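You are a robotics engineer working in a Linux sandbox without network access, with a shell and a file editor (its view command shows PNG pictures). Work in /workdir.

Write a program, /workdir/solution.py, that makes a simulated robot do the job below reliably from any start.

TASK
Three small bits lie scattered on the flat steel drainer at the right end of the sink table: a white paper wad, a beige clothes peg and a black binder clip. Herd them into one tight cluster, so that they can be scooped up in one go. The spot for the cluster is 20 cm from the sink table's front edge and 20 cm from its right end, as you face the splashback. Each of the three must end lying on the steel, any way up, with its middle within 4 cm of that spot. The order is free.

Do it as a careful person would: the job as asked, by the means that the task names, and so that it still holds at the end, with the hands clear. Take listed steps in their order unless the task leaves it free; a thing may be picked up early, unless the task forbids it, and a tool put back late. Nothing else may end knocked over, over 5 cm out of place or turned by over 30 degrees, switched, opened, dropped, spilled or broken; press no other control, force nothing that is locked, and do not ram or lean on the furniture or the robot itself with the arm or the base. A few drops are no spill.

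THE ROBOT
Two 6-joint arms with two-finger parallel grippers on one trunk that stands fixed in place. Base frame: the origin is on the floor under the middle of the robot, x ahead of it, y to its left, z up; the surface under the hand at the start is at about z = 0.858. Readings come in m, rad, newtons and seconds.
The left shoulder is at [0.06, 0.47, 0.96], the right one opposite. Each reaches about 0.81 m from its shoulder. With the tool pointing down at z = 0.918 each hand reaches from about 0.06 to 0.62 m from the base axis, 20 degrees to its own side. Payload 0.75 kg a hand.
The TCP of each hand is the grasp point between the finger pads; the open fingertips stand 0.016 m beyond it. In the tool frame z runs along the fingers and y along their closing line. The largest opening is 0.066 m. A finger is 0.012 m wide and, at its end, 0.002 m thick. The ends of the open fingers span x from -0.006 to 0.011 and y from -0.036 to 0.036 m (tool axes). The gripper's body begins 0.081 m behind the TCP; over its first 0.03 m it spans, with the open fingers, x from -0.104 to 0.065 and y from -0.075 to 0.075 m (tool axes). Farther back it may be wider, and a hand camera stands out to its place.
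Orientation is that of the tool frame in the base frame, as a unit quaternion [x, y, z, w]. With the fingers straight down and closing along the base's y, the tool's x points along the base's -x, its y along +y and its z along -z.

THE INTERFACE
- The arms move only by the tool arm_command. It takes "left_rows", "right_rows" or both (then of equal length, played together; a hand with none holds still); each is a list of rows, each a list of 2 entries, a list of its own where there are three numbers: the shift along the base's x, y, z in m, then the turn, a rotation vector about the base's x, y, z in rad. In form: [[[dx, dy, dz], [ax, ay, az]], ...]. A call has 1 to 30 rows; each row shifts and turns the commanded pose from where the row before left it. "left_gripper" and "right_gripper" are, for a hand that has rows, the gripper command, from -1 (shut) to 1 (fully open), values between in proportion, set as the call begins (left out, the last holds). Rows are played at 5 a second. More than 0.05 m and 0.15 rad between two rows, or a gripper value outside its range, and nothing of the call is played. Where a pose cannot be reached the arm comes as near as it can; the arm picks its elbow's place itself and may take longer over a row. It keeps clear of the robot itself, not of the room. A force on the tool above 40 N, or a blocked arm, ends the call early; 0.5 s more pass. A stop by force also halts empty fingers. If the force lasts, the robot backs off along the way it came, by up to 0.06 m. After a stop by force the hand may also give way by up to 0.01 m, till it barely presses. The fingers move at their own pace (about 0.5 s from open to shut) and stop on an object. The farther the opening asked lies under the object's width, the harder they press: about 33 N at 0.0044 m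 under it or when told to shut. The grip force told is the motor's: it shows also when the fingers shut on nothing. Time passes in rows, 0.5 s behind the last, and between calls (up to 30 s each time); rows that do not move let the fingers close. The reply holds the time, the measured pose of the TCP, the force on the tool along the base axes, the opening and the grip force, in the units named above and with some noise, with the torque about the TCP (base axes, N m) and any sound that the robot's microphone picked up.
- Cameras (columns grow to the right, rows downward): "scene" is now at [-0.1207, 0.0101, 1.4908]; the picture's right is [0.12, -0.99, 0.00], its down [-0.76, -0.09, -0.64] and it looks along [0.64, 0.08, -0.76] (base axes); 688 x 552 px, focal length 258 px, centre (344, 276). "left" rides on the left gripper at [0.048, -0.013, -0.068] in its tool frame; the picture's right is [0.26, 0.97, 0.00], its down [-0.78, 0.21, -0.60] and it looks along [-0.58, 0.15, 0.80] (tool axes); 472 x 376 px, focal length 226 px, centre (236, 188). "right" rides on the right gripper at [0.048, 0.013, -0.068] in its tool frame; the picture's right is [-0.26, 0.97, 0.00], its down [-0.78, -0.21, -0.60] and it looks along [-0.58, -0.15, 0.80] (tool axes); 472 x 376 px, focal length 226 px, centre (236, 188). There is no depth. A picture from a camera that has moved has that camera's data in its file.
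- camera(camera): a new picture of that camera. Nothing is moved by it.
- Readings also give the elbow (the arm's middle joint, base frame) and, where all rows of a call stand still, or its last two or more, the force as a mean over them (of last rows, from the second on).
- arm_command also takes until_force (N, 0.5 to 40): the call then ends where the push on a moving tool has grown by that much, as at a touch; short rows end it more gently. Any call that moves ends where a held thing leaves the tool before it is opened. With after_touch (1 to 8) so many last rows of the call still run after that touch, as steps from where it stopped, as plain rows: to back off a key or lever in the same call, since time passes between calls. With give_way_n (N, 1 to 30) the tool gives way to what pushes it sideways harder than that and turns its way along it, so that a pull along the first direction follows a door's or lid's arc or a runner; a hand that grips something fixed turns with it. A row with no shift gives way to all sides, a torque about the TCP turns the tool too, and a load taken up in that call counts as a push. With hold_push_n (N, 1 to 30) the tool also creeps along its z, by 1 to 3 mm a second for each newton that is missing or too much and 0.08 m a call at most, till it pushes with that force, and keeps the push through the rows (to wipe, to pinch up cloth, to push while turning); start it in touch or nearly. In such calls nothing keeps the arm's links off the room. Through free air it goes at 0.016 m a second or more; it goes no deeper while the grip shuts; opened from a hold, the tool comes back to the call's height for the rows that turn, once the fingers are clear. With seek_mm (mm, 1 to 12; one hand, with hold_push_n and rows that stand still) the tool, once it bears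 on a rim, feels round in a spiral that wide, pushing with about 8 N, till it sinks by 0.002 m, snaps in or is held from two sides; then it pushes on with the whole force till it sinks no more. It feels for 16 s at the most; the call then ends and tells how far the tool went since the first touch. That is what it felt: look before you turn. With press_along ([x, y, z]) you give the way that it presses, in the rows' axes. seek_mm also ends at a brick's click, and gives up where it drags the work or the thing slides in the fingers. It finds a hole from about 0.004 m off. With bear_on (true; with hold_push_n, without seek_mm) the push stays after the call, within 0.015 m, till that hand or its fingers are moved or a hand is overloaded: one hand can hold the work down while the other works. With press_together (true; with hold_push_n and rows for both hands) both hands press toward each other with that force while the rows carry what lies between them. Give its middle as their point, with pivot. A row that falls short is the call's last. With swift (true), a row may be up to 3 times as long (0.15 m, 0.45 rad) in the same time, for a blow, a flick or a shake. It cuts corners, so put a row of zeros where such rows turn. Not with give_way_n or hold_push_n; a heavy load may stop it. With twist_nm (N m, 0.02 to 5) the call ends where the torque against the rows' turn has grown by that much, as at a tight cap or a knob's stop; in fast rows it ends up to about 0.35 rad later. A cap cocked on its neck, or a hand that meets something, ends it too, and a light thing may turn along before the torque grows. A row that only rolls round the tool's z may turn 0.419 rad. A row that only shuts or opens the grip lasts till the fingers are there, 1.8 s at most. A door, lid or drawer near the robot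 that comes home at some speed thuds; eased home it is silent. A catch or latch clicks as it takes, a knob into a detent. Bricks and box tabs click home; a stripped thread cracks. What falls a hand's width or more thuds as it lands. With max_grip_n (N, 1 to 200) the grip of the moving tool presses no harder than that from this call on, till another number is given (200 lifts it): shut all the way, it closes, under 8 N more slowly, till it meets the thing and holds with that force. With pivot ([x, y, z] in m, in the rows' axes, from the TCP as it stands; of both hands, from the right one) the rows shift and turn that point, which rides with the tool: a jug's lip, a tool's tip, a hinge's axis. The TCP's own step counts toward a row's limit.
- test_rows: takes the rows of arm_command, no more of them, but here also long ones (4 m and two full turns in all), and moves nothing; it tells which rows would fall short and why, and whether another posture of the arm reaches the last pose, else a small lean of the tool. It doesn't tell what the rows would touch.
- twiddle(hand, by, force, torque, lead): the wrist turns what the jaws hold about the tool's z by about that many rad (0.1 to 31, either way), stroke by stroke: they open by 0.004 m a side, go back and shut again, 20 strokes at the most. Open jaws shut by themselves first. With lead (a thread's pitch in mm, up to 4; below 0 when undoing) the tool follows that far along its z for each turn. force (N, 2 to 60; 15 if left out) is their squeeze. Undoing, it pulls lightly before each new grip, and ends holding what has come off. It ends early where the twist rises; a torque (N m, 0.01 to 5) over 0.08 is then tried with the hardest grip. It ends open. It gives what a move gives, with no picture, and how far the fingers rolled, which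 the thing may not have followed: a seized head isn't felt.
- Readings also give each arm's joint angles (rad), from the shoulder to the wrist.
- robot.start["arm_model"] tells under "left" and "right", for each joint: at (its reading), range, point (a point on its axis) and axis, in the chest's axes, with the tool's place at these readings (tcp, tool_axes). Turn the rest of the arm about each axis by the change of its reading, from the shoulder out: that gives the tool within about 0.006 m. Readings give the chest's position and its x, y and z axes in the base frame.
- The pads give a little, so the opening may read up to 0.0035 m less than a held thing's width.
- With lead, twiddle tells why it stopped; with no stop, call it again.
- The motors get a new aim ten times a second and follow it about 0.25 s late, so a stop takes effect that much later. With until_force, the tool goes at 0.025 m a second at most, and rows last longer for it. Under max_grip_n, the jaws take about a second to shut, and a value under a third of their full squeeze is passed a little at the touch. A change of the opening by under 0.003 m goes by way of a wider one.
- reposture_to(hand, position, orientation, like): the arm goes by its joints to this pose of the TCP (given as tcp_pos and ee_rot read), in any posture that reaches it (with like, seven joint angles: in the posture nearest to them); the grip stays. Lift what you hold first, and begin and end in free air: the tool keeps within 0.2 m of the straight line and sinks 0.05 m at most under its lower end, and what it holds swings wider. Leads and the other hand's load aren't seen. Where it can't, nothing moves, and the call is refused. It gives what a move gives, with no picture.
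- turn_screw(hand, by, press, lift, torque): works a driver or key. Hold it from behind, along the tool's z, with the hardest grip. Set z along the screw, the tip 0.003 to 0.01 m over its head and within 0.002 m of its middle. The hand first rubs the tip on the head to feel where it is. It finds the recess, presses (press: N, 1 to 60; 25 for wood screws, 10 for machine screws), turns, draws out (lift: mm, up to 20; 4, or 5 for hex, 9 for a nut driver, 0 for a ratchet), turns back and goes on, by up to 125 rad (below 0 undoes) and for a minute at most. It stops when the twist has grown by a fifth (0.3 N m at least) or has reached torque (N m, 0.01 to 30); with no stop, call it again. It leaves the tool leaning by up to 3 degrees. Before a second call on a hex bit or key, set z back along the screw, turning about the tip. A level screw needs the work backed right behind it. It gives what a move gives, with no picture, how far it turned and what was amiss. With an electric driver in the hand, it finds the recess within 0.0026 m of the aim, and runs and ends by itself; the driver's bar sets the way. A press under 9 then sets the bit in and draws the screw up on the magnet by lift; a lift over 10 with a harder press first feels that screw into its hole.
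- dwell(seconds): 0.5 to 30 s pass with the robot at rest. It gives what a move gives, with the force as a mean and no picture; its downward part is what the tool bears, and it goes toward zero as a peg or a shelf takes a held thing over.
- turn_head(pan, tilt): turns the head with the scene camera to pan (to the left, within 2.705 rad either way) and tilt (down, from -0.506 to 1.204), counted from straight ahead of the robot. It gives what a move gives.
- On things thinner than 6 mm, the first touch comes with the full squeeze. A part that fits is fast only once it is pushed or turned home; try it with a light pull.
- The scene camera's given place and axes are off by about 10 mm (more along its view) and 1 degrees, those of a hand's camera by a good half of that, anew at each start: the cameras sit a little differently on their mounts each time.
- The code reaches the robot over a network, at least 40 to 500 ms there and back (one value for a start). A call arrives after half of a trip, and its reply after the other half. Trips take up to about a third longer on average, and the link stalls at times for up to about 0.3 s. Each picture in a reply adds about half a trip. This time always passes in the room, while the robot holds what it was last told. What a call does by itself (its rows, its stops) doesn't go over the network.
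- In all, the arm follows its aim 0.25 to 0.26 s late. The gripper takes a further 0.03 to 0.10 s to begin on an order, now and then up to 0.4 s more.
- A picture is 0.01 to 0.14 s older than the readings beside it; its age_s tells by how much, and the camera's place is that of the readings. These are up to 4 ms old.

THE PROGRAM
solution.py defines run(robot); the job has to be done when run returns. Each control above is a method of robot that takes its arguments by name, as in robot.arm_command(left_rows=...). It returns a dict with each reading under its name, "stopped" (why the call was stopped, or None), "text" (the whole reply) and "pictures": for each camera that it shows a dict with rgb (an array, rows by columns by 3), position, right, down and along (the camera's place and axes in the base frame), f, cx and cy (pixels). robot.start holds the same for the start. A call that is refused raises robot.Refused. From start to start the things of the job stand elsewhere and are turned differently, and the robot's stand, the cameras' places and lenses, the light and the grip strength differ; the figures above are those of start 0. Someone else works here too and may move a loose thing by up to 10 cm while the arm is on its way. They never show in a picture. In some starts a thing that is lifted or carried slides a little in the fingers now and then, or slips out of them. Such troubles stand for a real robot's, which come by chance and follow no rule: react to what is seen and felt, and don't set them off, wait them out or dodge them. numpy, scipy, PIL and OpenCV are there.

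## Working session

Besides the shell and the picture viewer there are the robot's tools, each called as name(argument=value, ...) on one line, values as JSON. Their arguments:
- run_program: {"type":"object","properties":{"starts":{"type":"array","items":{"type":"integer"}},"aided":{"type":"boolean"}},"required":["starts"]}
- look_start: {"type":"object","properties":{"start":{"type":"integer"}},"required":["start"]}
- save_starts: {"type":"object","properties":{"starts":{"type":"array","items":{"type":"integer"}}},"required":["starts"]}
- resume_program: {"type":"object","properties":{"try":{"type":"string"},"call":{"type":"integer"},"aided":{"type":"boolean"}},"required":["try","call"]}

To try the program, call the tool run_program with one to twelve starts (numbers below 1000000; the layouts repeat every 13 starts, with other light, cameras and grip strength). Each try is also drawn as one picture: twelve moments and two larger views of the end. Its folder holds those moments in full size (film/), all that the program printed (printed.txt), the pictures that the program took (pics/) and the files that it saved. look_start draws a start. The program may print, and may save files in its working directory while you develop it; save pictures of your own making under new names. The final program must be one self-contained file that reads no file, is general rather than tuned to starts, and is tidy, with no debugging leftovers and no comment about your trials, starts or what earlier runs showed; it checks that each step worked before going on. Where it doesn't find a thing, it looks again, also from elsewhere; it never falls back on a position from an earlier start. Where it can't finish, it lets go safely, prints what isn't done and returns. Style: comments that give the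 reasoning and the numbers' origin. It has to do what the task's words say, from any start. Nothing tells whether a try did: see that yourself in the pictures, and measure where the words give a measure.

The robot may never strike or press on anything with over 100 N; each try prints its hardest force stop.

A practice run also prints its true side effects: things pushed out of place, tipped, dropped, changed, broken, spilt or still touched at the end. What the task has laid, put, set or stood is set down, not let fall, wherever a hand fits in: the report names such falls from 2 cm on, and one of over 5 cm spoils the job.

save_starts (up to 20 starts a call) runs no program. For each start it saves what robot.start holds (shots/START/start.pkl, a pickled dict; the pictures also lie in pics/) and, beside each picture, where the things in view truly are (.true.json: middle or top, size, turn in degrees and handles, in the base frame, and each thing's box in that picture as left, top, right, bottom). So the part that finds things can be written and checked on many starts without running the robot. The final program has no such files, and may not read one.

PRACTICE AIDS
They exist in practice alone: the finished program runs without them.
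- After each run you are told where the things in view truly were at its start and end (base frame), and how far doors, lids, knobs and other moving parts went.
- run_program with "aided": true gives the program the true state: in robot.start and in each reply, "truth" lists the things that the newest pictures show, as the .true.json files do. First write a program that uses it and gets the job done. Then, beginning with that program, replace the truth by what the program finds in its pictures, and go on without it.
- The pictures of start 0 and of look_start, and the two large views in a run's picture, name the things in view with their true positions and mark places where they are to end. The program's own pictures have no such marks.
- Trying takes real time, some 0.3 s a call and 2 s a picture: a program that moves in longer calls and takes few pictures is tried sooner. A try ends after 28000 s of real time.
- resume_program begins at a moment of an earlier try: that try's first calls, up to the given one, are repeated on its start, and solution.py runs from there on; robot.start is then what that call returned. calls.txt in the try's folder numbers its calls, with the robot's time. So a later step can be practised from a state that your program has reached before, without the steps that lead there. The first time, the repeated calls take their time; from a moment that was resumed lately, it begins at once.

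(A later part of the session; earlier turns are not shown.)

```bash
cd /workdir; ls runs/003_start0 runs/003_start0/pics; head -c 5000 runs/003_start0/printed.txt; head -5 runs/003_start0/calls.txt
```

```text
runs/003_start0:
calls.txt
film
film.png
log.pkl
pics
printed.txt
solution.py

runs/003_start0/pics:
000_left.json
000_left.png
000_right.json
000_right.png
000_scene.json
000_scene.png
005_scene.json
005_scene.png
park right t2.2 cmd [ 0.3 -0.3  1.1] err mm [2.5 3.2 2. ] rot [ 0.2  0.  -0. ] F [11.5, 8.9, 6.5] w 0.0659 None []
clock: 2.2
left_tcp_pos: [0.347, 0.234, 1.0514]
left_ee_rot: [0.001, 1.0, 0.004, -0.004]
left_ft_force: [-0.8, 0.1, -1.2]
left_moment: [-0.22, -0.06, -0.03]
left_width: 0.0659
left_grip_force: 0.1
left_joint angles: [0.688, 0.049, 0.0, 1.541, 0.0, 1.564, 0.686]
left_elbow: [0.1171, 0.4231, 1.2571]
right_tcp_pos: [0.3025, -0.2968, 1.102]
right_ee_rot: [-0.001, 1.0, -0.003, -0.004]
right_ft_force: [11.5, 8.9, 6.5]
right_moment: [0.29, -0.42, -0.04]
right_width: 0.0659
right_grip_force: 0.1
right_joint angles: [0.618, -0.188, 0.0, 1.639, 0.002, 1.702, 0.616]
right_elbow: [0.0619, -0.4689, 1.2661]
right joints allow a turn about the tool's z of: [2.443, -3.665]
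chest position: [-0.0, -0.0001, 0.9601]
chest axes: [[1.0, 0.0, 0.0], [0.0, 1.0, 0.0], [0.0, 0.0, 1.0]]
head pan, tilt: [0.117, 0.871]
clock: 3.4
left_tcp_pos: [0.347, 0.234, 1.0515]
left_ee_rot: [0.001, 1.0, 0.004, -0.004]
left_ft_force: [-1.5, 0.7, -0.5]
left_moment: [-0.19, -0.05, -0.04]
left_width: 0.0659
left_grip_force: 0.1
left_joint angles: [0.688, 0.049, 0.0, 1.539, 0.0, 1.564, 0.686]
left_elbow: [0.1171, 0.4231, 1.2571]
right_tcp_pos: [0.3023, -0.2978, 1.1019]
right_ee_rot: [0.0, 1.0, -0.003, -0.005]
right_ft_force: [11.4, 9.7, 6.7]
right_moment: [0.17, -0.42, -0.06]
right_width: 0.0659
right_grip_force: 0.1
right_joint angles: [0.616, -0.19, 0.0, 1.642, 0.002, 1.702, 0.614]
right_elbow: [0.061, -0.4689, 1.266]
chest position: [-0.0, -0.0001, 0.9601]
chest axes: [[1.0, 0.0, 0.0], [0.0, 1.0, 0.0], [0.0, 0.0, 1.0]]
head pan, tilt: [0.0, 0.899]
park left t5.4 cmd [0.3  0.42 1.1 ] err mm [ 4.6 -2.3  2.3] rot [-0.2  0.   0. ] F [11.8, -2.6, 5.4] w 0.0659 None []
taken
over left t8.5 cmd [0.33 0.1  0.95] err mm [-1.   5.7  0.5] rot [-0.1  1.   0.3] F [-6.6, 11.6, -1.6] w 0.0234 None []
down left t9.5 cmd [0.33 0.1  0.91] err mm [1.9 0.2 6.1] rot [-0.9  0.5  0.1] F [0.6, -3.3, 5.8] w 0.0234 None []
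down left t10.3 cmd [0.33  0.1   0.895] err mm [1.3 1.  6. ] rot [-0.9  0.5  0.1] F [1.7, -1.9, 6.2] w 0.0234 None []
down left t11.1 cmd [0.33 0.1  0.89] err mm [1.6 0.4 6.4] rot [-0.9  0.5  0.1] F [1.8, -2.0, 5.4] w 0.0234 None []
down left t11.8 cmd [0.33  0.1   0.885] err mm [1.3 1.1 7.1] rot [-0.9  0.5  0.1] F [1.4, -1.3, 6.4] w 0.0234 None []
down left t12.6 cmd [0.33 0.1  0.88] err mm [0.7 1.1 6.2] rot [-0.9  0.5  0.1] F [2.1, -1.8, 5.7] w 0.0234 None []
down left t13.4 cmd [0.33  0.1   0.875] err mm [0.9 0.7 6.3] rot [-0.9  0.5  0.1] F [1.7, -3.1, 6.0] w 0.0234 None []
down left t14.2 cmd [0.33 0.1  0.87] err mm [0.9 0.9 7.9] rot [-0.9  0.5  0.1] F [1.9, -0.3, 12.6] w 0.0234 None []
down left t15.0 cmd [0.33  0.1   0.865] err mm [ 1.   0.7 12.8] rot [-0.9  0.3 -0.3] F [0.0, 1.9, 20.5] w 0.0234 None []
down left t15.8 cmd [0.33 0.1  0.86] err mm [ 1.   0.7 17.8] rot [-1.4 -0.  -0.4] F [-3.1, 5.1, 27.8] w 0.0234 None []
down left t16.5 cmd [0.33  0.1   0.855] err mm [ 1.1  0.6 22.7] rot [-1.6 -0.3 -0.5] F [-5.0, 10.3, 35.6] w 0.023 None []
up left t17.3 cmd [0.33 0.1  0.86] err mm [ 1.   0.8 17.8] rot [-1.6 -0.3 -0.5] F [-4.7, 7.1, 25.8] w 0.0234 None []
up left t18.1 cmd [0.33  0.1   0.865] err mm [ 0.9  1.  13. ] rot [-1.6 -0.3 -0.5] F [-5.5, 9.5, 13.8] w 0.0234 None []
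up left t18.9 cmd [0.33 0.1  0.87] err mm [0.7 1.2 8.1] rot [-1.6 -0.1 -0.2] F [-6.1, 8.3, 3.4] w 0.0234 None []
up left t19.7 cmd [0.33  0.1   0.875] err mm [-0.8  3.1  3.3] rot [-0.8  0.5 -0.3] F [-7.7, 7.4, 1.3] w 0.0234 None []
up left t20.5 cmd [0.33 0.1  0.88] err mm [-1.6  4.5 -0.9] rot [-0.3  0.9 -0.3] F [-8.4, 10.3, -1.8] w 0.0234 None []
up left t21.2 cmd [0.33  0.1   0.885] err mm [-2.1  4.3 -4.1] rot [ 0.1  1.1 -0.1] F [-5.2, 10.0, -3.2] w 0.0234 None []
up left t22.0 cmd [0.33 0.1  0.89] err mm [-2.3  4.5 -7.7] rot [ 0.4  1.3 -0.2] F [-4.8, 6.8, -4.5] w 0.0234 None []
up left t22.8 cmd [0.33  0.1   0.895] err mm [ -2.9   5.  -11.6] rot [ 0.8  1.6 -0.2] F [-2.0, 4.5, -7.0] w 0.0234 None []
fwd left t24.6 cmd [0.3443 0.0795 0.895 ] err mm [-1.7  3.4  1. ] rot [-0.4  0.8 -0.3] F [-10.0, 13.6, -1.1] w 0.0234 None []
fwd left t26.2 cmd [0.3587 0.059  0.895 ] err mm [-1.3  3.9  0.5] rot [-0.3  0.8 -0.1] F [-9.9, 14.3, -1.6] w 0.0234 None []
fwd left t28.0 cmd [0.373  0.0386 0.895 ] err mm [-1.1  3.8 -0.5] rot [-0.3  0.8 -0.1] F [-9.9, 16.0, -1.0] w 0.0234 None []
fwd left t29.6 cmd [0.3874 0.0181 0.895 ] err mm [-1.7  3.1 -1.2] rot [-0.3  0.9 -0.1] F [-12.4, 16.5, -1.9] w 0.0234 None []
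fwd left t31.4 cmd [ 0.4017 -0.0024  0.895 ] err mm [-0.9  3.4 -1.7] rot [-0.3  0.9 -0.1] F [-13.6, 20.2, -1.6] w 0.0234 None []
back left t33.1 cmd [0.3874 0.0181 0.895 ] err mm [ -0.7   1.8 -16.8] rot [ 1.   1.9 -0. ] F [14.1, -19.2, -0.6] w 0.0234 None []
back left t34.7 cmd [0.373  0.0386 0.895 ] err mm [ -0.8   1.7 -16.9] rot [ 1.2  2.  -0. ] F [12.2, -18.1, -1.1] w 0.0234 None []
back left t36.5 cmd [0.3587 0.059  0.895 ] err mm [ -1.9   3.  -15.5] rot [ 1.3  1.8 -0.2] F [11.1 2.2 s arm_command
2 3.4 s turn_head
3 5.4 s arm_command
4 5.5 s camera
5 8.5 s arm_command
```

View /workdir/runs/003_start0/film.png

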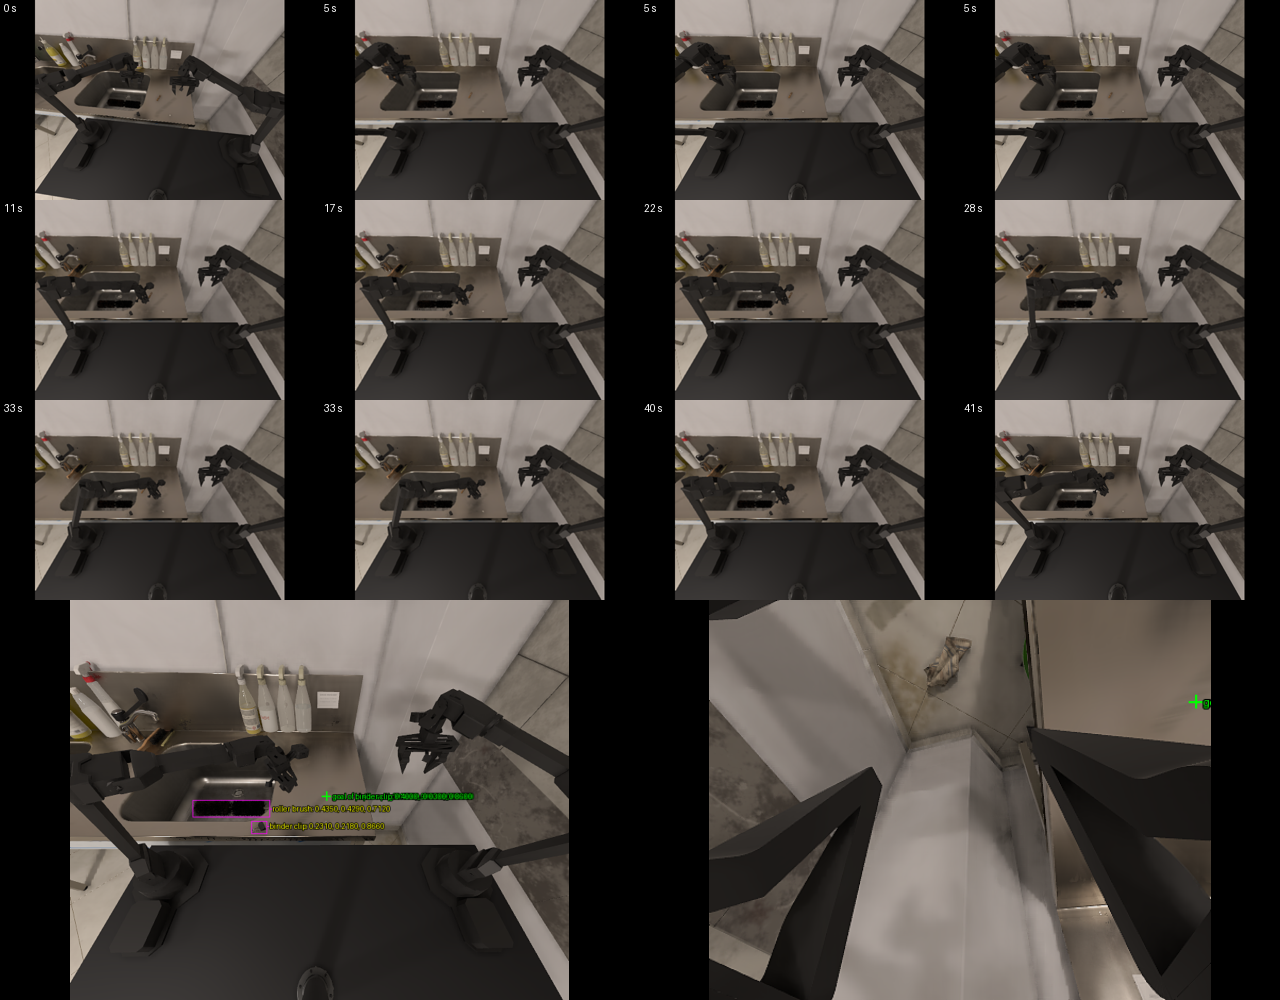

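```bash
cd /workdir; cat > dev/kin.py <<'E'
import numpy as np
from scipy.spatial.transform import Rotation as Rot
J=[0,1,3,4,5,6]
class Kin:
    def __init__(s,start,h):
        m=start['arm_model'][h]
        C=np.array(start['chest axes']).T; c=np.array(start['chest position'])
        s.at=np.array(m['at'])[J]; s.rng=np.array(m['range'])[J]
        s.pt=np.array(m['point'])[J]@C.T+c; s.ax=np.array(m['axis'])[J]@C.T
        s.ax/=np.linalg.norm(s.ax,axis=1)[:,None]
        s.p=C@np.array(m['tcp'])+c; s.R=Rot.from_matrix(C@np.array(m['tool_axes']).T).as_matrix()
    def fk(s,q,jac=False):
        R=np.eye(3); t=np.zeros(3); P=[];A=[]
        for k in range(6):
            P.append(R@s.pt[k]+t); A.append(R@s.ax[k])
            r=Rot.from_rotvec(s.ax[k]*(q[k]-s.at[k])).as_matrix()
            t=t+R@(s.pt[k]-r@s.pt[k]); R=R@r
        p=R@s.p+t
        if jac: return p,R@s.R,np.array([np.r_[np.cross(a,p-o),a] for a,o in zip(A,P)]).T
        return p,R@s.R
    def ik(s,p,R,q):
        q=np.array(q,float)
        for i in range(50):
            a,b,Jm=s.fk(q,True)
            e=np.r_[p-a,Rot.from_matrix(R@b.T).as_rotvec()]
            if np.abs(e).max()<1e-6: break
            d=np.linalg.solve(Jm.T@Jm+1e-6*np.eye(6),Jm.T@e); q+=d*min(1,.3/np.abs(d).max())
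        return q
E
cat > dev/a1.py <<'E'
import sys,pickle; sys.path.insert(0,'dev')
from kin import *
np.set_printoptions(suppress=True,linewidth=200)
st=pickle.load(open('shots/0/start.pkl','rb'))
L=pickle.load(open('runs/003_start0/log.pkl','rb'))
K={h:Kin(st,h) for h in ('left','right')}
last={}
for r in L:
    if 'cmd' not in r: continue
    h=r['hand']; q=np.array(r[h+'_joint angles'])[J]
    qc=K[h].ik(r['cmd'],r['cmdR'],q)
    qm=K[h].ik(np.array(r[h+'_tcp_pos']),Rot.from_quat(r[h+'_ee_rot']).as_matrix(),q)
    p,R=K[h].fk(q)
    print(r['tag'].ljust(5),'fkerr',((p-r[h+'_tcp_pos'])*1000).round(1),'dqc',((qc-last.get(h,qc))*1000).round(0),'q-qc',((q-qc)*1000).round(0), q.round(2))
    last[h]=qc
E
python3 dev/a1.py
```

```text
park  fkerr [ 0.2 -0.4  0. ] dqc [0. 0. 0. 0. 0. 0.] q-qc [ -1.  12. -19.   5.   5.   0.] [ 0.62 -0.19  1.64  0.    1.7   0.62]
park  fkerr [0.3 0.1 0.2] dqc [0. 0. 0. 0. 0. 0.] q-qc [  1.  18. -24.   4.   6.   3.] [ 0.21 -0.34  1.78 -0.    1.71  0.21]
over  fkerr [-0.2 -0.3 -0. ] dqc [ 728.  578. -121.   13. -729. -232.] q-qc [-13. -10.  11.  21.  11. -16.] [ 0.92  0.21  1.7   0.03  0.99 -0.04]
down  fkerr [-0.3 -0.2 -0. ] dqc [   0.   50.   71.    1. -121.   -1.] q-qc [-11.  -8.  -9.  24.  13. -22.] [ 0.93  0.26  1.75  0.03  0.87 -0.05]
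down  fkerr [-0.2 -0.  -0.6] dqc [  0.  22.  22.   0. -45.  -0.] q-qc [-11. -10.  -3.  23.  10. -22.] [ 0.93  0.28  1.78  0.03  0.82 -0.05]
down  fkerr [ 0.1 -0.5  0.1] dqc [  0.   8.   7.   0. -15.  -0.] q-qc [-11. -10.  -7.  25.  11. -23.] [ 0.93  0.29  1.78  0.03  0.81 -0.05]
down  fkerr [ 0.  -0.7 -0. ] dqc [  0.   8.   7.   0. -15.  -0.] q-qc [-11. -13.  -5.  25.  12. -23.] [ 0.93  0.29  1.79  0.03  0.8  -0.05]
down  fkerr [0.2 0.  0.2] dqc [  0.   8.   6.   0. -15.  -0.] q-qc [-11. -15.  -0.  25.   8. -23.] [ 0.93  0.3   1.8   0.03  0.78 -0.05]
down  fkerr [-0.4 -0.5 -0.3] dqc [  0.   9.   6.   0. -15.  -0.] q-qc [ -9. -12.  -3.  25.  11. -24.] [ 0.93  0.31  1.8   0.03  0.77 -0.05]
down  fkerr [-0.3 -0.6  0.3] dqc [  0.   9.   6.   0. -14.  -0.] q-qc [ -9. -18.  -2.  25.  11. -24.] [ 0.93  0.31  1.81  0.03  0.75 -0.05]
down  fkerr [-0.2 -0.7  0.5] dqc [  0.   9.   5.   0. -14.  -0.] q-qc [ -9. -27.  -7.  25.  24. -30.] [ 0.93  0.31  1.81  0.03  0.75 -0.06]
down  fkerr [-0.6 -0.5 -0.2] dqc [  0.   9.   5.   0. -14.  -0.] q-qc [ -9. -39.  -4.  26.  25. -30.] [ 0.93  0.31  1.82  0.04  0.74 -0.06]
down  fkerr [-0.5 -0.7  0.7] dqc [ -0.   9.   5.   0. -14.  -0.] q-qc [ -9. -52.  -4.  26.  30. -34.] [ 0.93  0.3   1.82  0.04  0.73 -0.06]
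up    fkerr [-0.   0.2 -0. ] dqc [ 0. -9. -5. -0. 14.  0.] q-qc [-11. -43.   3.  26.  16. -34.] [ 0.93  0.3   1.82  0.04  0.73 -0.06]
up    fkerr [ 0.1  0.  -0.2] dqc [-0. -9. -5. -0. 14.  0.] q-qc [-11. -34.   9.  27.   2. -35.] [ 0.93  0.3   1.82  0.04  0.73 -0.06]
up    fkerr [ 0.3 -0.3  0.2] dqc [-0. -9. -5. -0. 14.  0.] q-qc [-11. -25.  12.  27. -10. -30.] [ 0.93  0.3   1.82  0.04  0.73 -0.06]
up    fkerr [ 0.2 -0.1 -0.2] dqc [-0. -9. -6. -0. 14.  0.] q-qc [-11. -16.  15.  27.  -5. -30.] [ 0.93  0.3   1.82  0.04  0.75 -0.06]
up    fkerr [-0.2 -0.2 -0.1] dqc [-0. -9. -6. -0. 15.  0.] q-qc [-11.  -8.  15.  27.   0. -30.] [ 0.93  0.3   1.81  0.04  0.77 -0.06]
up    fkerr [-0.2 -0.5 -0.2] dqc [-0. -8. -6. -0. 15.  0.] q-qc [ -9.   1.  13.  25.  -0. -26.] [ 0.93  0.3   1.8   0.03  0.78 -0.05]
up    fkerr [-0.3 -0.3 -0.2] dqc [-0. -8. -7. -0. 15.  0.] q-qc [ -9.   9.  13.  25.  -0. -26.] [ 0.93  0.3   1.8   0.03  0.8  -0.05]
up    fkerr [ 0.1 -0.2  0.4] dqc [-0. -8. -7. -0. 15.  0.] q-qc [ -9.  16.  14.  23.  -1. -25.] [ 0.93  0.3   1.79  0.03  0.81 -0.05]
fwd   fkerr [ 0.3 -0.   0.2] dqc [   1.   73. -114.   -1.   41.    2.] q-qc [ -9. -12.  15.  23.  -2. -24.] [ 0.93  0.35  1.68  0.03  0.85 -0.05]
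fwd   fkerr [ 0.4 -0.2 -0.5] dqc [   1.   75. -123.   -1.   47.    2.] q-qc [-10.  -8.  13.  24.  -1. -21.] [ 0.93  0.43  1.56  0.03  0.9  -0.04]
fwd   fkerr [-0.2  0.1 -0.1] dqc [   1.   79. -133.   -1.   54.    2.] q-qc [ -9. -10.  18.  22.  -4. -20.] [ 0.93  0.51  1.43  0.03  0.95 -0.04]
fwd   fkerr [ 0.1 -0.2  0.5] dqc [   1.   85. -148.   -1.   63.    1.] q-qc [ -7.  -8.  16.  21.  -4. -17.] [ 0.94  0.59  1.28  0.03  1.02 -0.04]
fwd   fkerr [-0.2 -0.5  0.3] dqc [   1.   95. -171.   -0.   75.    1.] q-qc [ -8.  -8.  18.  21.  -6. -18.] [ 0.94  0.69  1.11  0.03  1.09 -0.04]
back  fkerr [-0.  -0.2  0.5] dqc [ -1. -95. 171.   0. -75.  -1.] q-qc [ -7.  33.  -7.  21.   6. -14.] [ 0.94  0.63  1.25  0.03  1.03 -0.04]
back  fkerr [-0.3 -0.3 -0.1] dqc [ -1. -85. 148.   1. -63.  -1.] q-qc [ -6.  36.  -8.  20.   8. -15.] [ 0.94  0.55  1.4   0.03  0.96 -0.04]
back  fkerr [ 0.  -0.4  0.4] dqc [ -1. -79. 133.   1. -54.  -2.] q-qc [ -6.  30.  -1.  20.   6. -18.] [ 0.93  0.47  1.54  0.03  0.91 -0.04]
back  fkerr [-0.4 -0.5 -0.4] dqc [ -1. -75. 123.   1. -47.  -2.] q-qc [ -5.  30.  -2.  19.   7. -19.] [ 0.93  0.39  1.66  0.03  0.86 -0.04]
back  fkerr [-0.   0.4  0. ] dqc [ -1. -73. 114.   1. -41.  -2.] q-qc [ -6.  24.  -1.  20.  10. -20.] [ 0.93  0.31  1.78  0.03  0.82 -0.05]
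up    fkerr [ 0.3  0.1 -0.1] dqc [  -0. -113. -208.   -2.  321.    3.] q-qc [ -8.  29.   5.  20.   3. -17.] [ 0.93  0.2   1.58  0.03  1.14 -0.04]
```

```bash
cd /workdir; python3 -c "
from PIL import Image
a=Image.open('runs/003_start0/pics/005_scene.png'); a.crop((200,100,560,380)).resize((1440,1120),Image.LANCZOS).save('pics/v.png')
"
```

```text
(no output)
```

View /workdir/pics/v.png

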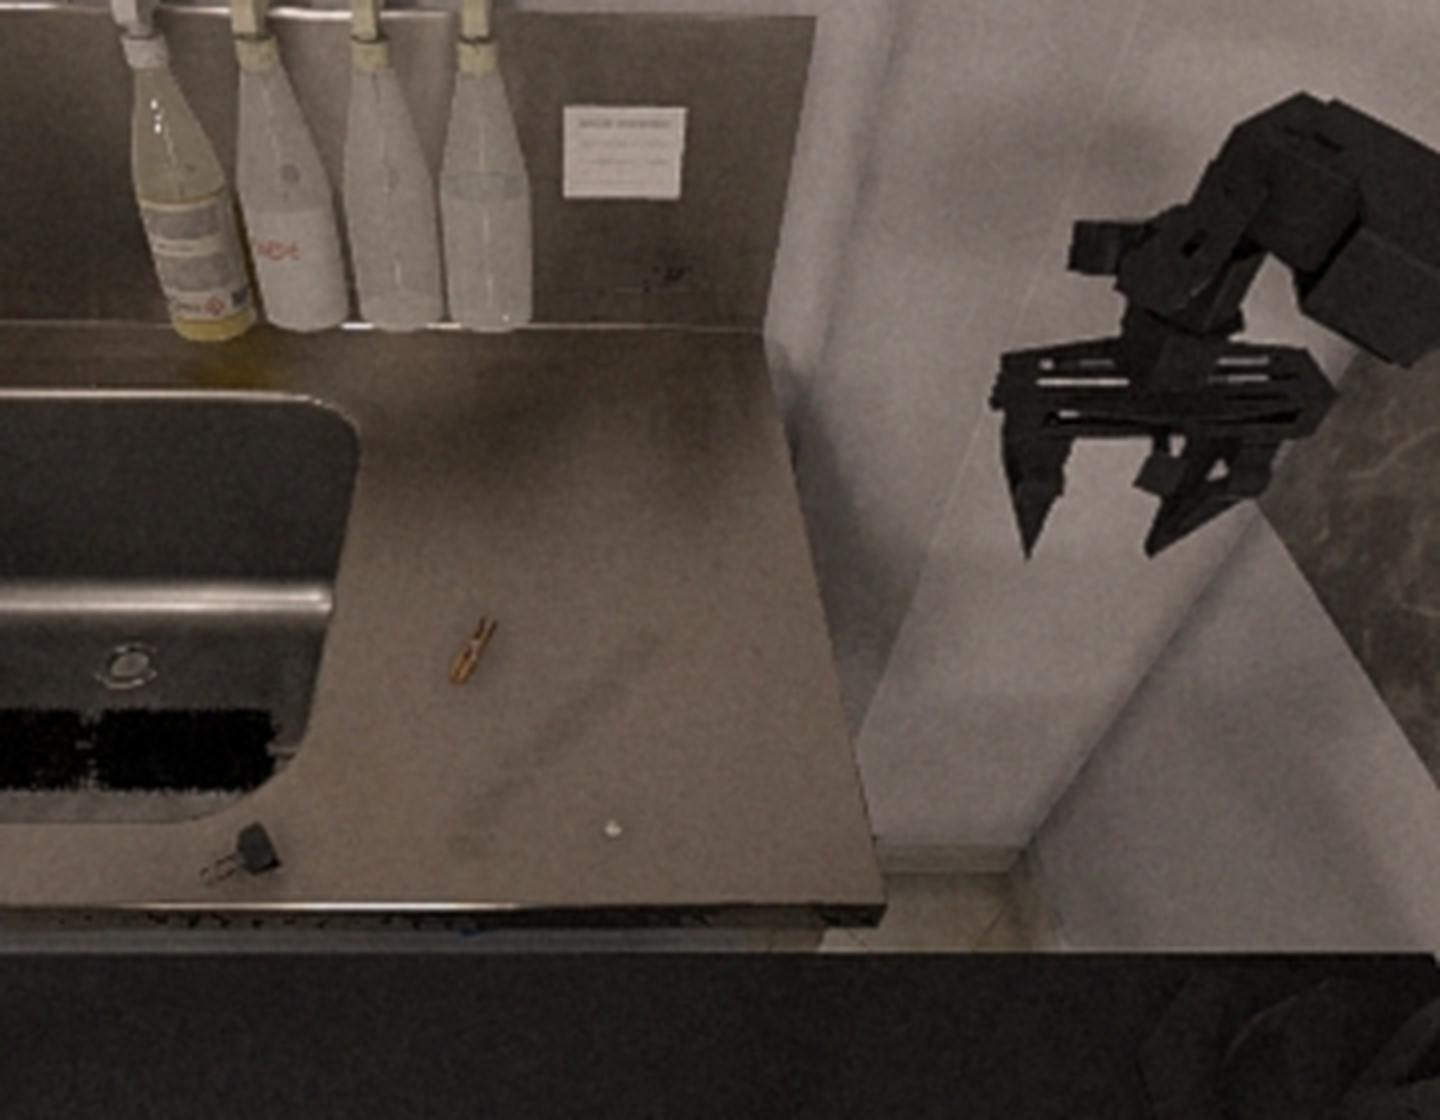

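```bash
cd /workdir; cat > dev/head2.py <<'E'
import numpy as np, pickle, time
from scipy.spatial.transform import Rotation as Rot
np.set_printoptions(suppress=True,linewidth=200)
LOG=[]
def rec(tag,r,**kw):
    d={k:v for k,v in r.items() if k!='text'}
    d['tag']=tag; d.update(kw); LOG.append(d)
def dump():
    pickle.dump(LOG,open('log.pkl','wb'))
def orient(yaw,lean):
    d=np.array([np.cos(yaw),np.sin(yaw),0]); y=np.array([-d[1],d[0],0]); 
    z=d*np.sin(lean)+np.array([0,0,-np.cos(lean)])
    return np.column_stack([np.cross(y,z),y,z])
TIP=np.array([0,0,.016])
class Arm:
    def __init__(s,robot,h):
        s.r=robot; s.h=h; s.K=Kin(robot.start,h)
        s.p=np.array(robot.start[h+'_tcp_pos']); s.R=Rot.from_quat(robot.start[h+'_ee_rot']).as_matrix()
        s.read(robot.start); s.qc=s.q.copy()
        s.up=np.array([-8,-10,-6,-20,-3,-20])*1e-3; s.dn=np.array([8,28,15,20,10,20])*1e-3
    def read(s,r):
        s.m=np.array(r[s.h+'_tcp_pos']); s.Rm=Rot.from_quat(r[s.h+'_ee_rot']).as_matrix()
        s.q=s.K.ik(s.m,s.Rm,np.array(r[s.h+'_joint angles'])[J]); s.tip=s.m+s.Rm@TIP
    def go(s,tip,R,step=.03,width=None,tag=''):
        tip=np.array(tip,float)
        rv=Rot.from_matrix(R@s.Rm.T).as_rotvec(); dp=tip-s.tip
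        n=int(max(1,np.ceil(np.linalg.norm(dp)/step),np.ceil(np.linalg.norm(rv)/.1)))
        qs=[s.q]
        for k in range(1,n+1):
            Rk=Rot.from_rotvec(rv*k/n).as_matrix()@s.Rm
            qs.append(s.K.ik(s.tip+dp*k/n-Rk@TIP,Rk,qs[-1]))
        off=s.q-s.qc; cs=[]
        for k in range(1,n+1):
            dq=qs[k]-qs[k-1]; w=np.clip(np.abs(dq)*n/.003,0,1)
            off=off*(1-w)+w*np.where(dq>0,s.up,s.dn)
            if k==1: cs.append(qs[0]-off)
            cs.append(qs[k]-off)
        rows=[]
        for c in cs:
            p,Rc=s.K.fk(c); d=p-s.p; r=Rot.from_matrix(Rc@s.R.T).as_rotvec()
            m=int(max(1,np.ceil(np.linalg.norm(d)/.049),np.ceil(np.linalg.norm(r)/.145)))
            rows+=[[list(d/m),list(r/m)]]*m; s.p=p; s.R=Rc
        s.qc=cs[-1]
        while rows:
            a={s.h+'_rows':rows[:30]}; rows=rows[30:]
            if width is not None: a[s.h+'_gripper']=width/.033-1
            r=s.r.arm_command(**a)
        q0=s.q; s.read(r)
        print(tag,s.h,'t%.1f'%r['clock'],tip.round(4),'err',((s.tip-tip)*1000).round(1),'F',r[s.h+'_ft_force'],r['stopped'] or '')
        rec(tag,r,hand=s.h,want=tip,wantR=R,q=s.q,qc=s.qc,dq=qs[-1]-qs[-2],q0=q0,n=n)
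        s.F=np.array(r[s.h+'_ft_force'])
        return r
    def touch(s,xy,R):
        s.go([*xy,.875],R,step=.015,tag='pre'); z=.875; F0=s.F[2]
        while z>.84:
            z-=.003; s.go([*xy,z],R,tag='dn')
            if s.tip[2]-z>.0025: break
        return s.tip[2]
def shot(robot,c,tag):
    r=robot.camera(camera=c); rec(tag,r,cam=c); return r
def truth(r):
    return {t['name']:t for t in r['truth']}
E
cat > dev/e2.py <<'E'
def run(robot):
    rec('start',robot.start)
    L=Arm(robot,'left'); R=Arm(robot,'right')
    R.go([.30,-.28,1.08],orient(0,0),tag='park')
    robot.turn_head(pan=0.0,tilt=0.9)
    L.go([.30,.42,1.08],orient(0,0),tag='park')
    T=truth(shot(robot,'scene','survey')); print(T)
    dr=T['drainer']['top']; goal=np.array([dr[0]-.14,dr[1]-.01])
    for name,A,w,back in (('binder clip',L,.018,.045),('paper wad',R,.007,.025),('clothes peg',L,.03,.035)):
        T.update(truth(shot(robot,'scene','survey')))
        c=np.array(T[name]['centre'][:2]) if name in T else goal+[-.143,-.012]
        d=goal-c; D=np.linalg.norm(d); d/=D; yaw=np.arctan2(d[1],d[0])
        if name=='clothes peg': yaw=np.radians(-95); d=np.array([np.cos(yaw),np.sin(yaw)]); D=.12
        O=orient(yaw,np.radians(20))
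        s=c-d*back
        A.go([*s,.95],O,width=w,tag='over'); shot(robot,A.h,'over')
        A.go([*s,.90],O,tag='over'); shot(robot,A.h,'over')
        z=A.touch(s,O); print('touch',z)
        A.go([*s,z+.002],O,tag='hover'); shot(robot,A.h,'hover')
        for t in np.linspace(0,D+.01,6)[1:]:
            A.go([*(s+d*t),z+.002],O,step=.006,tag='push'); r=shot(robot,A.h,'push')
            print('   ',truth(r).get(name))
        shot(robot,'scene','pushed')
        A.go([*(s+d*(t-.015)),z+.004],O,step=.006,tag='back')
        A.go([*(s+d*(t-.015)),z+.1],O,tag='up')
        A.go([.3,.42 if A is L else -.28,1.08],orient(0,0),tag='park')
    shot(robot,'scene','end')
    dump()
E
cat dev/kin.py dev/head2.py dev/e2.py > solution.py
```

```text
(no output)
```

run_program(starts=[1], aided=true)

```text
start 1: the program ran to its end; ended at 83 s after 79 calls; force stops 0; side effects: none; picture: runs/004_start1/film.png
truly, at the start (base frame, m): drainer top [0.54, -0.02, 0.858], turned -90.0 degrees; clothes peg middle [0.539, 0.104, 0.863], turned 156.0 degrees; binder clip middle [0.318, 0.081, 0.866], turned 46.0 degrees; roller brush middle [0.435, 0.429, 0.712], turned to 0.0 degrees (shut 0.0, open 360.0)
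truly, at the end (base frame, m): drainer top [0.54, -0.02, 0.858], turned -90.0 degrees; clothes peg middle [0.532, 0.032, 0.863], turned 177.0 degrees; binder clip middle [0.318, 0.081, 0.866], turned 46.0 degrees; water spray bottle middle [0.868, 0.07, 1.017], turned -90.0 degrees; leather cleaner spray bottle middle [0.868, 0.162, 1.017], turned -90.0 degrees; suede spray bottle middle [0.868, 0.26, 1.017], turned -90.0 degrees; spray head middle [0.884, 0.07, 1.048], turned -90.0 degrees; degreaser spray bottle middle [0.859, 0.354, 1.017], turned -90.0 degrees; spray head middle [0.884, 0.162, 1.048], turned -90.0 degrees; roller brush middle [0.435, 0.429, 0.712], turned to 0.0 degrees (shut 0.0, open 360.0); spray head middle [0.884, 0.26, 1.048], turned -90.0 degrees
truly, parts that move: roller brush turns from 0 (shut) to 360 (open) degrees: 0 at the start, 0 to 0 on the way, 0 at the end
0.5  0.5] F [-12.0, -17.5, -1.7] 
    None
back right t51.9 [ 0.3701 -0.0325  0.8804] err [-1.3 -2.8 -0.1] F [11.0, 21.1, -1.3] 
up right t53.5 [ 0.3701 -0.0325  0.9764] err [-1.4 -0.  -1.5] F [-0.3, -1.1, -8.5] 
park right t56.3 [ 0.3  -0.28  1.08] err [-1.7  3.4  8.8] F [10.3, 8.6, 6.7] 
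over left t60.9 [0.5421 0.1389 0.95  ] err [-4.1 -5.1 -0.9] F [-23.2, 13.2, -6.1] 
over left t62.3 [0.5421 0.1389 0.9   ] err [-3.6  1.7  0.7] F [18.6, -10.8, 1.9] 
pre left t63.7 [0.5421 0.1389 0.875 ] err [-4.5 -4.2 -1. ] F [3.2, -1.8, 5.4] 
dn left t64.7 [0.5421 0.1389 0.872 ] err [-2.3  1.2 -5.8] F [23.1, -11.7, 0.5] 
dn left t65.7 [0.5421 0.1389 0.869 ] err [-1.9  2.2 -3.7] F [19.8, -10.2, 0.9] 
dn left t66.7 [0.5421 0.1389 0.866 ] err [-5.5 -4.8 -1.8] F [19.6, -10.3, 0.3] 
dn left t67.7 [0.5421 0.1389 0.863 ] err [-2.5  0.4 -1.6] F [17.6, -8.3, 0.8] 
dn left t68.8 [0.5421 0.1389 0.86  ] err [-2.8 -1.5  2.3] F [7.4, -3.8, 0.5] 
dn left t69.8 [0.5421 0.1389 0.857 ] err [-1.7  2.2  3.1] F [17.3, -7.4, 5.8] 
touch 0.8601341572759481
hover left t70.8 [0.5421 0.1389 0.8621] err [-3.6 -0.  -1.9] F [16.9, -7.9, 0.6] 
push left t72.7 [0.5398 0.113  0.8621] err [-2.   0.9 -2.4] F [-22.3, 13.0, -2.1] 
    {'name': 'clothes peg', 'centre': [0.537, 0.099, 0.863], 'size': [0.072, 0.012, 0.01], 'yaw': 167.0, 'tilt': 0, 'foot_top_z': [0.858, 0.868]}
push left t74.6 [0.5375 0.0871 0.8621] err [-0.6  2.4 -2.5] F [-24.2, 16.7, -1.0] 
    {'name': 'clothes peg', 'centre': [0.535, 0.077, 0.863], 'size': [0.072, 0.012, 0.01], 'yaw': 175.0, 'tilt': 0, 'foot_top_z': [0.858, 0.868]}
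push left t76.6 [0.5353 0.0612 0.8621] err [ 0.2  2.6 -2.7] F [-25.5, 17.9, -2.3] 
    {'name': 'clothes peg', 'centre': [0.532, 0.051, 0.863], 'size': [0.072, 0.012, 0.01], 'yaw': 175.0, 'tilt': 0, 'foot_top_z': [0.858, 0.868]}
push left t78.6 [0.533  0.0353 0.8621] err [ 5.9  7.3 18.4] F [0.0, 6.1, 12.9] 
    {'name': 'clothes peg', 'centre': [0.532, 0.037, 0.863], 'size': [0.072, 0.012, 0.01], 'yaw': 178.0, 'tilt': 2, 'foot_top_z': [0.858, 0.868]}
push left t79.7 [0.5307 0.0094 0.8621] err [ 2.2 32.1  7.2] F [-2.4, 1.2, -2.5] 
    {'name': 'clothes peg', 'centre': [0.532, 0.032, 0.863], 'size': [0.072, 0.012, 0.01], 'yaw': 177.0, 'tilt': 0, 'foot_top_z': [0.858, 0.868]}
back left t80.9 [0.532  0.0243 0.8641] err [ 3.8 22.7 -0.4] F [2.0, -3.6, -5.7] 
up left t81.7 [0.532  0.0243 0.9601] err [ 19.   36.3 -68.1] F [0.2, 0.4, -4.7] 
park left t82.6 [0.3  0.42 1.08] err [ 265.3 -349.9 -194. ] F [-4.6, 3.2, 2.8]
```

```bash
cd /workdir; cut -c1-150 runs/004_start1/printed.txt | head -64; cat > dev/mont.py <<'E'
import sys,pickle,numpy as np,cv2
def montage(ims,cols,path,labels=None,scale=1):
    h,w=ims[0].shape[:2]; rows=-(-len(ims)//cols)
    W=np.zeros((rows*h,cols*w,3),np.uint8)
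    for k,im in enumerate(ims):
        im=np.ascontiguousarray(im)
        if labels: cv2.putText(im,str(labels[k]),(3,14),0,.5,(0,255,0),1)
        W[k//cols*h:k//cols*h+h,k%cols*w:k%cols*w+w]=im
    if scale!=1: W=cv2.resize(W,None,fx=scale,fy=scale,interpolation=cv2.INTER_AREA if scale<1 else cv2.INTER_CUBIC)
    cv2.imwrite(path,W[...,::-1])
E
python3 -c "
import sys,pickle; sys.path.insert(0,'dev')
from mont import *
L=pickle.load(open('runs/004_start1/log.pkl','rb'))
P=[(i,r) for i,r in enumerate(L) if r.get('cam') in('left','right')]
P=[P[k] for k in (0,1,2,3,8,9,10,11,16,18,19,20)]
montage([r['pictures'][r['cam']]['rgb'] for i,r in P],4,'pics/v.png',[str(i)+r['tag'] for i,r in P])
"
```

```text
park right t2.3 [ 0.3  -0.28  1.08] err [-0.3  0.5  9. ] F [8.9, 8.3, 6.9] 
park left t5.7 [0.3  0.42 1.08] err [-2.7 -3.8  7.2] F [11.0, -3.4, 5.4] 
{'drainer': {'name': 'drainer', 'top': [0.54, -0.02, 0.858], 'size': [0.36, 0.48], 'yaw': -90.0}, 'clothes peg': {'name': 'clothes peg', 'centre': [0.
over left t9.0 [0.2913 0.1172 0.95  ] err [0.3 0.3 4.9] F [-6.1, 9.9, -0.7] 
over left t10.4 [0.2913 0.1172 0.9   ] err [-2.3  3.2  2.8] F [0.7, -0.3, 7.2] 
pre left t11.8 [0.2913 0.1172 0.875 ] err [1.2 3.7 3. ] F [0.5, -1.4, 6.6] 
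dn left t12.8 [0.2913 0.1172 0.872 ] err [ 0.2 -0.1  3.6] F [-4.9, 11.4, 2.1] 
touch 0.8756389024709595
hover left t13.8 [0.2913 0.1172 0.8776] err [-4.7 -2.1 -1.2] F [-6.2, 9.5, -1.3] 
push left t16.0 [0.3088 0.0934 0.8776] err [2.6 2.9 2.7] F [-7.7, 10.7, -0.2] 
    {'name': 'binder clip', 'centre': [0.318, 0.081, 0.866], 'size': [0.032, 0.053, 0.017], 'yaw': 46.0, 'tilt': 0, 'foot_top_z': [0.858, 0.875]}
push left t18.1 [0.3264 0.0696 0.8776] err [-0.   1.3  1.6] F [-7.0, 11.9, -0.4] 
    {'name': 'binder clip', 'centre': [0.318, 0.081, 0.866], 'size': [0.032, 0.053, 0.017], 'yaw': 46.0, 'tilt': 0, 'foot_top_z': [0.858, 0.875]}
push left t20.3 [0.344  0.0458 0.8776] err [-0.7  0.1  0.6] F [-9.2, 12.9, -0.4] 
    {'name': 'binder clip', 'centre': [0.318, 0.081, 0.866], 'size': [0.032, 0.053, 0.017], 'yaw': 46.0, 'tilt': 0, 'foot_top_z': [0.858, 0.875]}
push left t22.5 [0.3616 0.022  0.8776] err [-0.5  0.4 -0.2] F [-9.0, 14.4, 0.0] 
    {'name': 'binder clip', 'centre': [0.318, 0.081, 0.866], 'size': [0.032, 0.053, 0.017], 'yaw': 46.0, 'tilt': 0, 'foot_top_z': [0.858, 0.875]}
push left t24.8 [ 0.3792 -0.0018  0.8776] err [-1.5  0.5 -0.5] F [-11.5, 16.0, -1.3] 
    {'name': 'binder clip', 'centre': [0.318, 0.081, 0.866], 'size': [0.032, 0.053, 0.017], 'yaw': 46.0, 'tilt': 0, 'foot_top_z': [0.858, 0.875]}
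back left t26.4 [0.3703 0.0102 0.8796] err [-1.3  2.6 -5.9] F [12.2, -17.6, -2.8] 
up left t28.1 [0.3703 0.0102 0.9756] err [-6.9 -4.6 -3.3] F [1.7, -2.0, -7.4] 
park left t31.9 [0.3  0.42 1.08] err [0.5 3.5 9.3] F [2.1, -1.7, -7.8] 
over right t34.9 [ 0.2321 -0.0441  0.95  ] err [1.4 0.5 4.5] F [-2.8, -15.6, -3.1] 
over right t36.2 [ 0.2321 -0.0441  0.9   ] err [ 4.4 -1.1  4.3] F [0.2, 3.4, 5.7] 
pre right t37.5 [ 0.2321 -0.0441  0.875 ] err [-2.8 -2.1  2.2] F [1.4, 3.8, 6.3] 
dn right t38.6 [ 0.2321 -0.0441  0.872 ] err [ 4.1 -0.1  4.4] F [-4.1, -14.6, -1.5] 
touch 0.8763879570286273
hover right t39.6 [ 0.2321 -0.0441  0.8784] err [-3.4 -1.6 -2.9] F [-1.4, -11.7, -2.4] 
push right t41.8 [ 0.2627 -0.0415  0.8784] err [-2.4 -2.2  1.6] F [-5.9, -14.8, 0.5] 
    {'name': 'paper wad', 'centre': [0.257, -0.042, 0.862], 'size': [0.016, 0.012, 0.011], 'yaw': -108.0, 'tilt': 61, 'foot_top_z': [0.851, 0.873]}
push right t44.0 [ 0.2933 -0.039   0.8784] err [ 2.4 -3.4  3.1] F [-6.3, -14.7, 0.7] 
    {'name': 'paper wad', 'centre': [0.257, -0.042, 0.862], 'size': [0.016, 0.012, 0.011], 'yaw': -108.0, 'tilt': 61, 'foot_top_z': [0.851, 0.873]}
push right t45.9 [ 0.3239 -0.0364  0.8784] err [-1.4 -0.9  0.9] F [-8.6, -15.4, -1.7] 
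    {'name': 'paper wad', 'centre': [0.257, -0.042, 0.862], 'size': [0.016, 0.012, 0.011], 'yaw': -108.0, 'tilt': 61, 'foot_top_z': [0.851, 0.873]}
push right t48.0 [ 0.3545 -0.0338  0.8784] err [-1.5 -1.8  1.5] F [-9.7, -16.8, -2.5] 
    None
push right t50.2 [ 0.3851 -0.0313  0.8784] err [-2.4 -0.5  0.5] F [-12.0, -17.5, -1.7] 
    None
back right t51.9 [ 0.3701 -0.0325  0.8804] err [-1.3 -2.8 -0.1] F [11.0, 21.1, -1.3] 
up right t53.5 [ 0.3701 -0.0325  0.9764] err [-1.4 -0.  -1.5] F [-0.3, -1.1, -8.5] 
park right t56.3 [ 0.3  -0.28  1.08] err [-1.7  3.4  8.8] F [10.3, 8.6, 6.7] 
over left t60.9 [0.5421 0.1389 0.95  ] err [-4.1 -5.1 -0.9] F [-23.2, 13.2, -6.1] 
over left t62.3 [0.5421 0.1389 0.9   ] err [-3.6  1.7  0.7] F [18.6, -10.8, 1.9] 
pre left t63.7 [0.5421 0.1389 0.875 ] err [-4.5 -4.2 -1. ] F [3.2, -1.8, 5.4] 
dn left t64.7 [0.5421 0.1389 0.872 ] err [-2.3  1.2 -5.8] F [23.1, -11.7, 0.5] 
dn left t65.7 [0.5421 0.1389 0.869 ] err [-1.9  2.2 -3.7] F [19.8, -10.2, 0.9] 
dn left t66.7 [0.5421 0.1389 0.866 ] err [-5.5 -4.8 -1.8] F [19.6, -10.3, 0.3] 
dn left t67.7 [0.5421 0.1389 0.863 ] err [-2.5  0.4 -1.6] F [17.6, -8.3, 0.8] 
dn left t68.8 [0.5421 0.1389 0.86  ] err [-2.8 -1.5  2.3] F [7.4, -3.8, 0.5] 
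dn left t69.8 [0.5421 0.1389 0.857 ] err [-1.7  2.2  3.1] F [17.3, -7.4, 5.8] 
touch 0.8601341572759481
hover left t70.8 [0.5421 0.1389 0.8621] err [-3.6 -0.  -1.9] F [16.9, -7.9, 0.6] 
push left t72.7 [0.5398 0.113  0.8621] err [-2.   0.9 -2.4] F [-22.3, 13.0, -2.1] 
    {'name': 'clothes peg', 'centre': [0.537, 0.099, 0.863], 'size': [0.072, 0.012, 0.01], 'yaw': 167.0, 'tilt': 0, 'foot_top_z': [0.858, 0.868]}
push left t74.6 [0.5375 0.0871 0.8621] err [-0.6  2.4 -2.5] F [-24.2, 16.7, -1.0] 
    {'name': 'clothes peg', 'centre': [0.535, 0.077, 0.863], 'size': [0.072, 0.012, 0.01], 'yaw': 175.0, 'tilt': 0, 'foot_top_z': [0.858, 0.868]}
push left t76.6 [0.5353 0.0612 0.8621] err [ 0.2  2.6 -2.7] F [-25.5, 17.9, -2.3] 
    {'name': 'clothes peg', 'centre': [0.532, 0.051, 0.863], 'size': [0.072, 0.012, 0.01], 'yaw': 175.0, 'tilt': 0, 'foot_top_z': [0.858, 0.868]}
push left t78.6 [0.533  0.0353 0.8621] err [ 5.9  7.3 18.4] F [0.0, 6.1, 12.9] 
    {'name': 'clothes peg', 'centre': [0.532, 0.037, 0.863], 'size': [0.072, 0.012, 0.01], 'yaw': 178.0, 'tilt': 2, 'foot_top_z': [0.858, 0.868]}
push left t79.7 [0.5307 0.0094 0.8621] err [ 2.2 32.1  7.2] F [-2.4, 1.2, -2.5] 
    {'name': 'clothes peg', 'centre': [0.532, 0.032, 0.863], 'size': [0.072, 0.012, 0.01], 'yaw': 177.0, 'tilt': 0, 'foot_top_z': [0.858, 0.868]}
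back left t80.9 [0.532  0.0243 0.8641] err [ 3.8 22.7 -0.4] F [2.0, -3.6, -5.7] 
up left t81.7 [0.532  0.0243 0.9601] err [ 19.   36.3 -68.1] F [0.2, 0.4, -4.7] 
```

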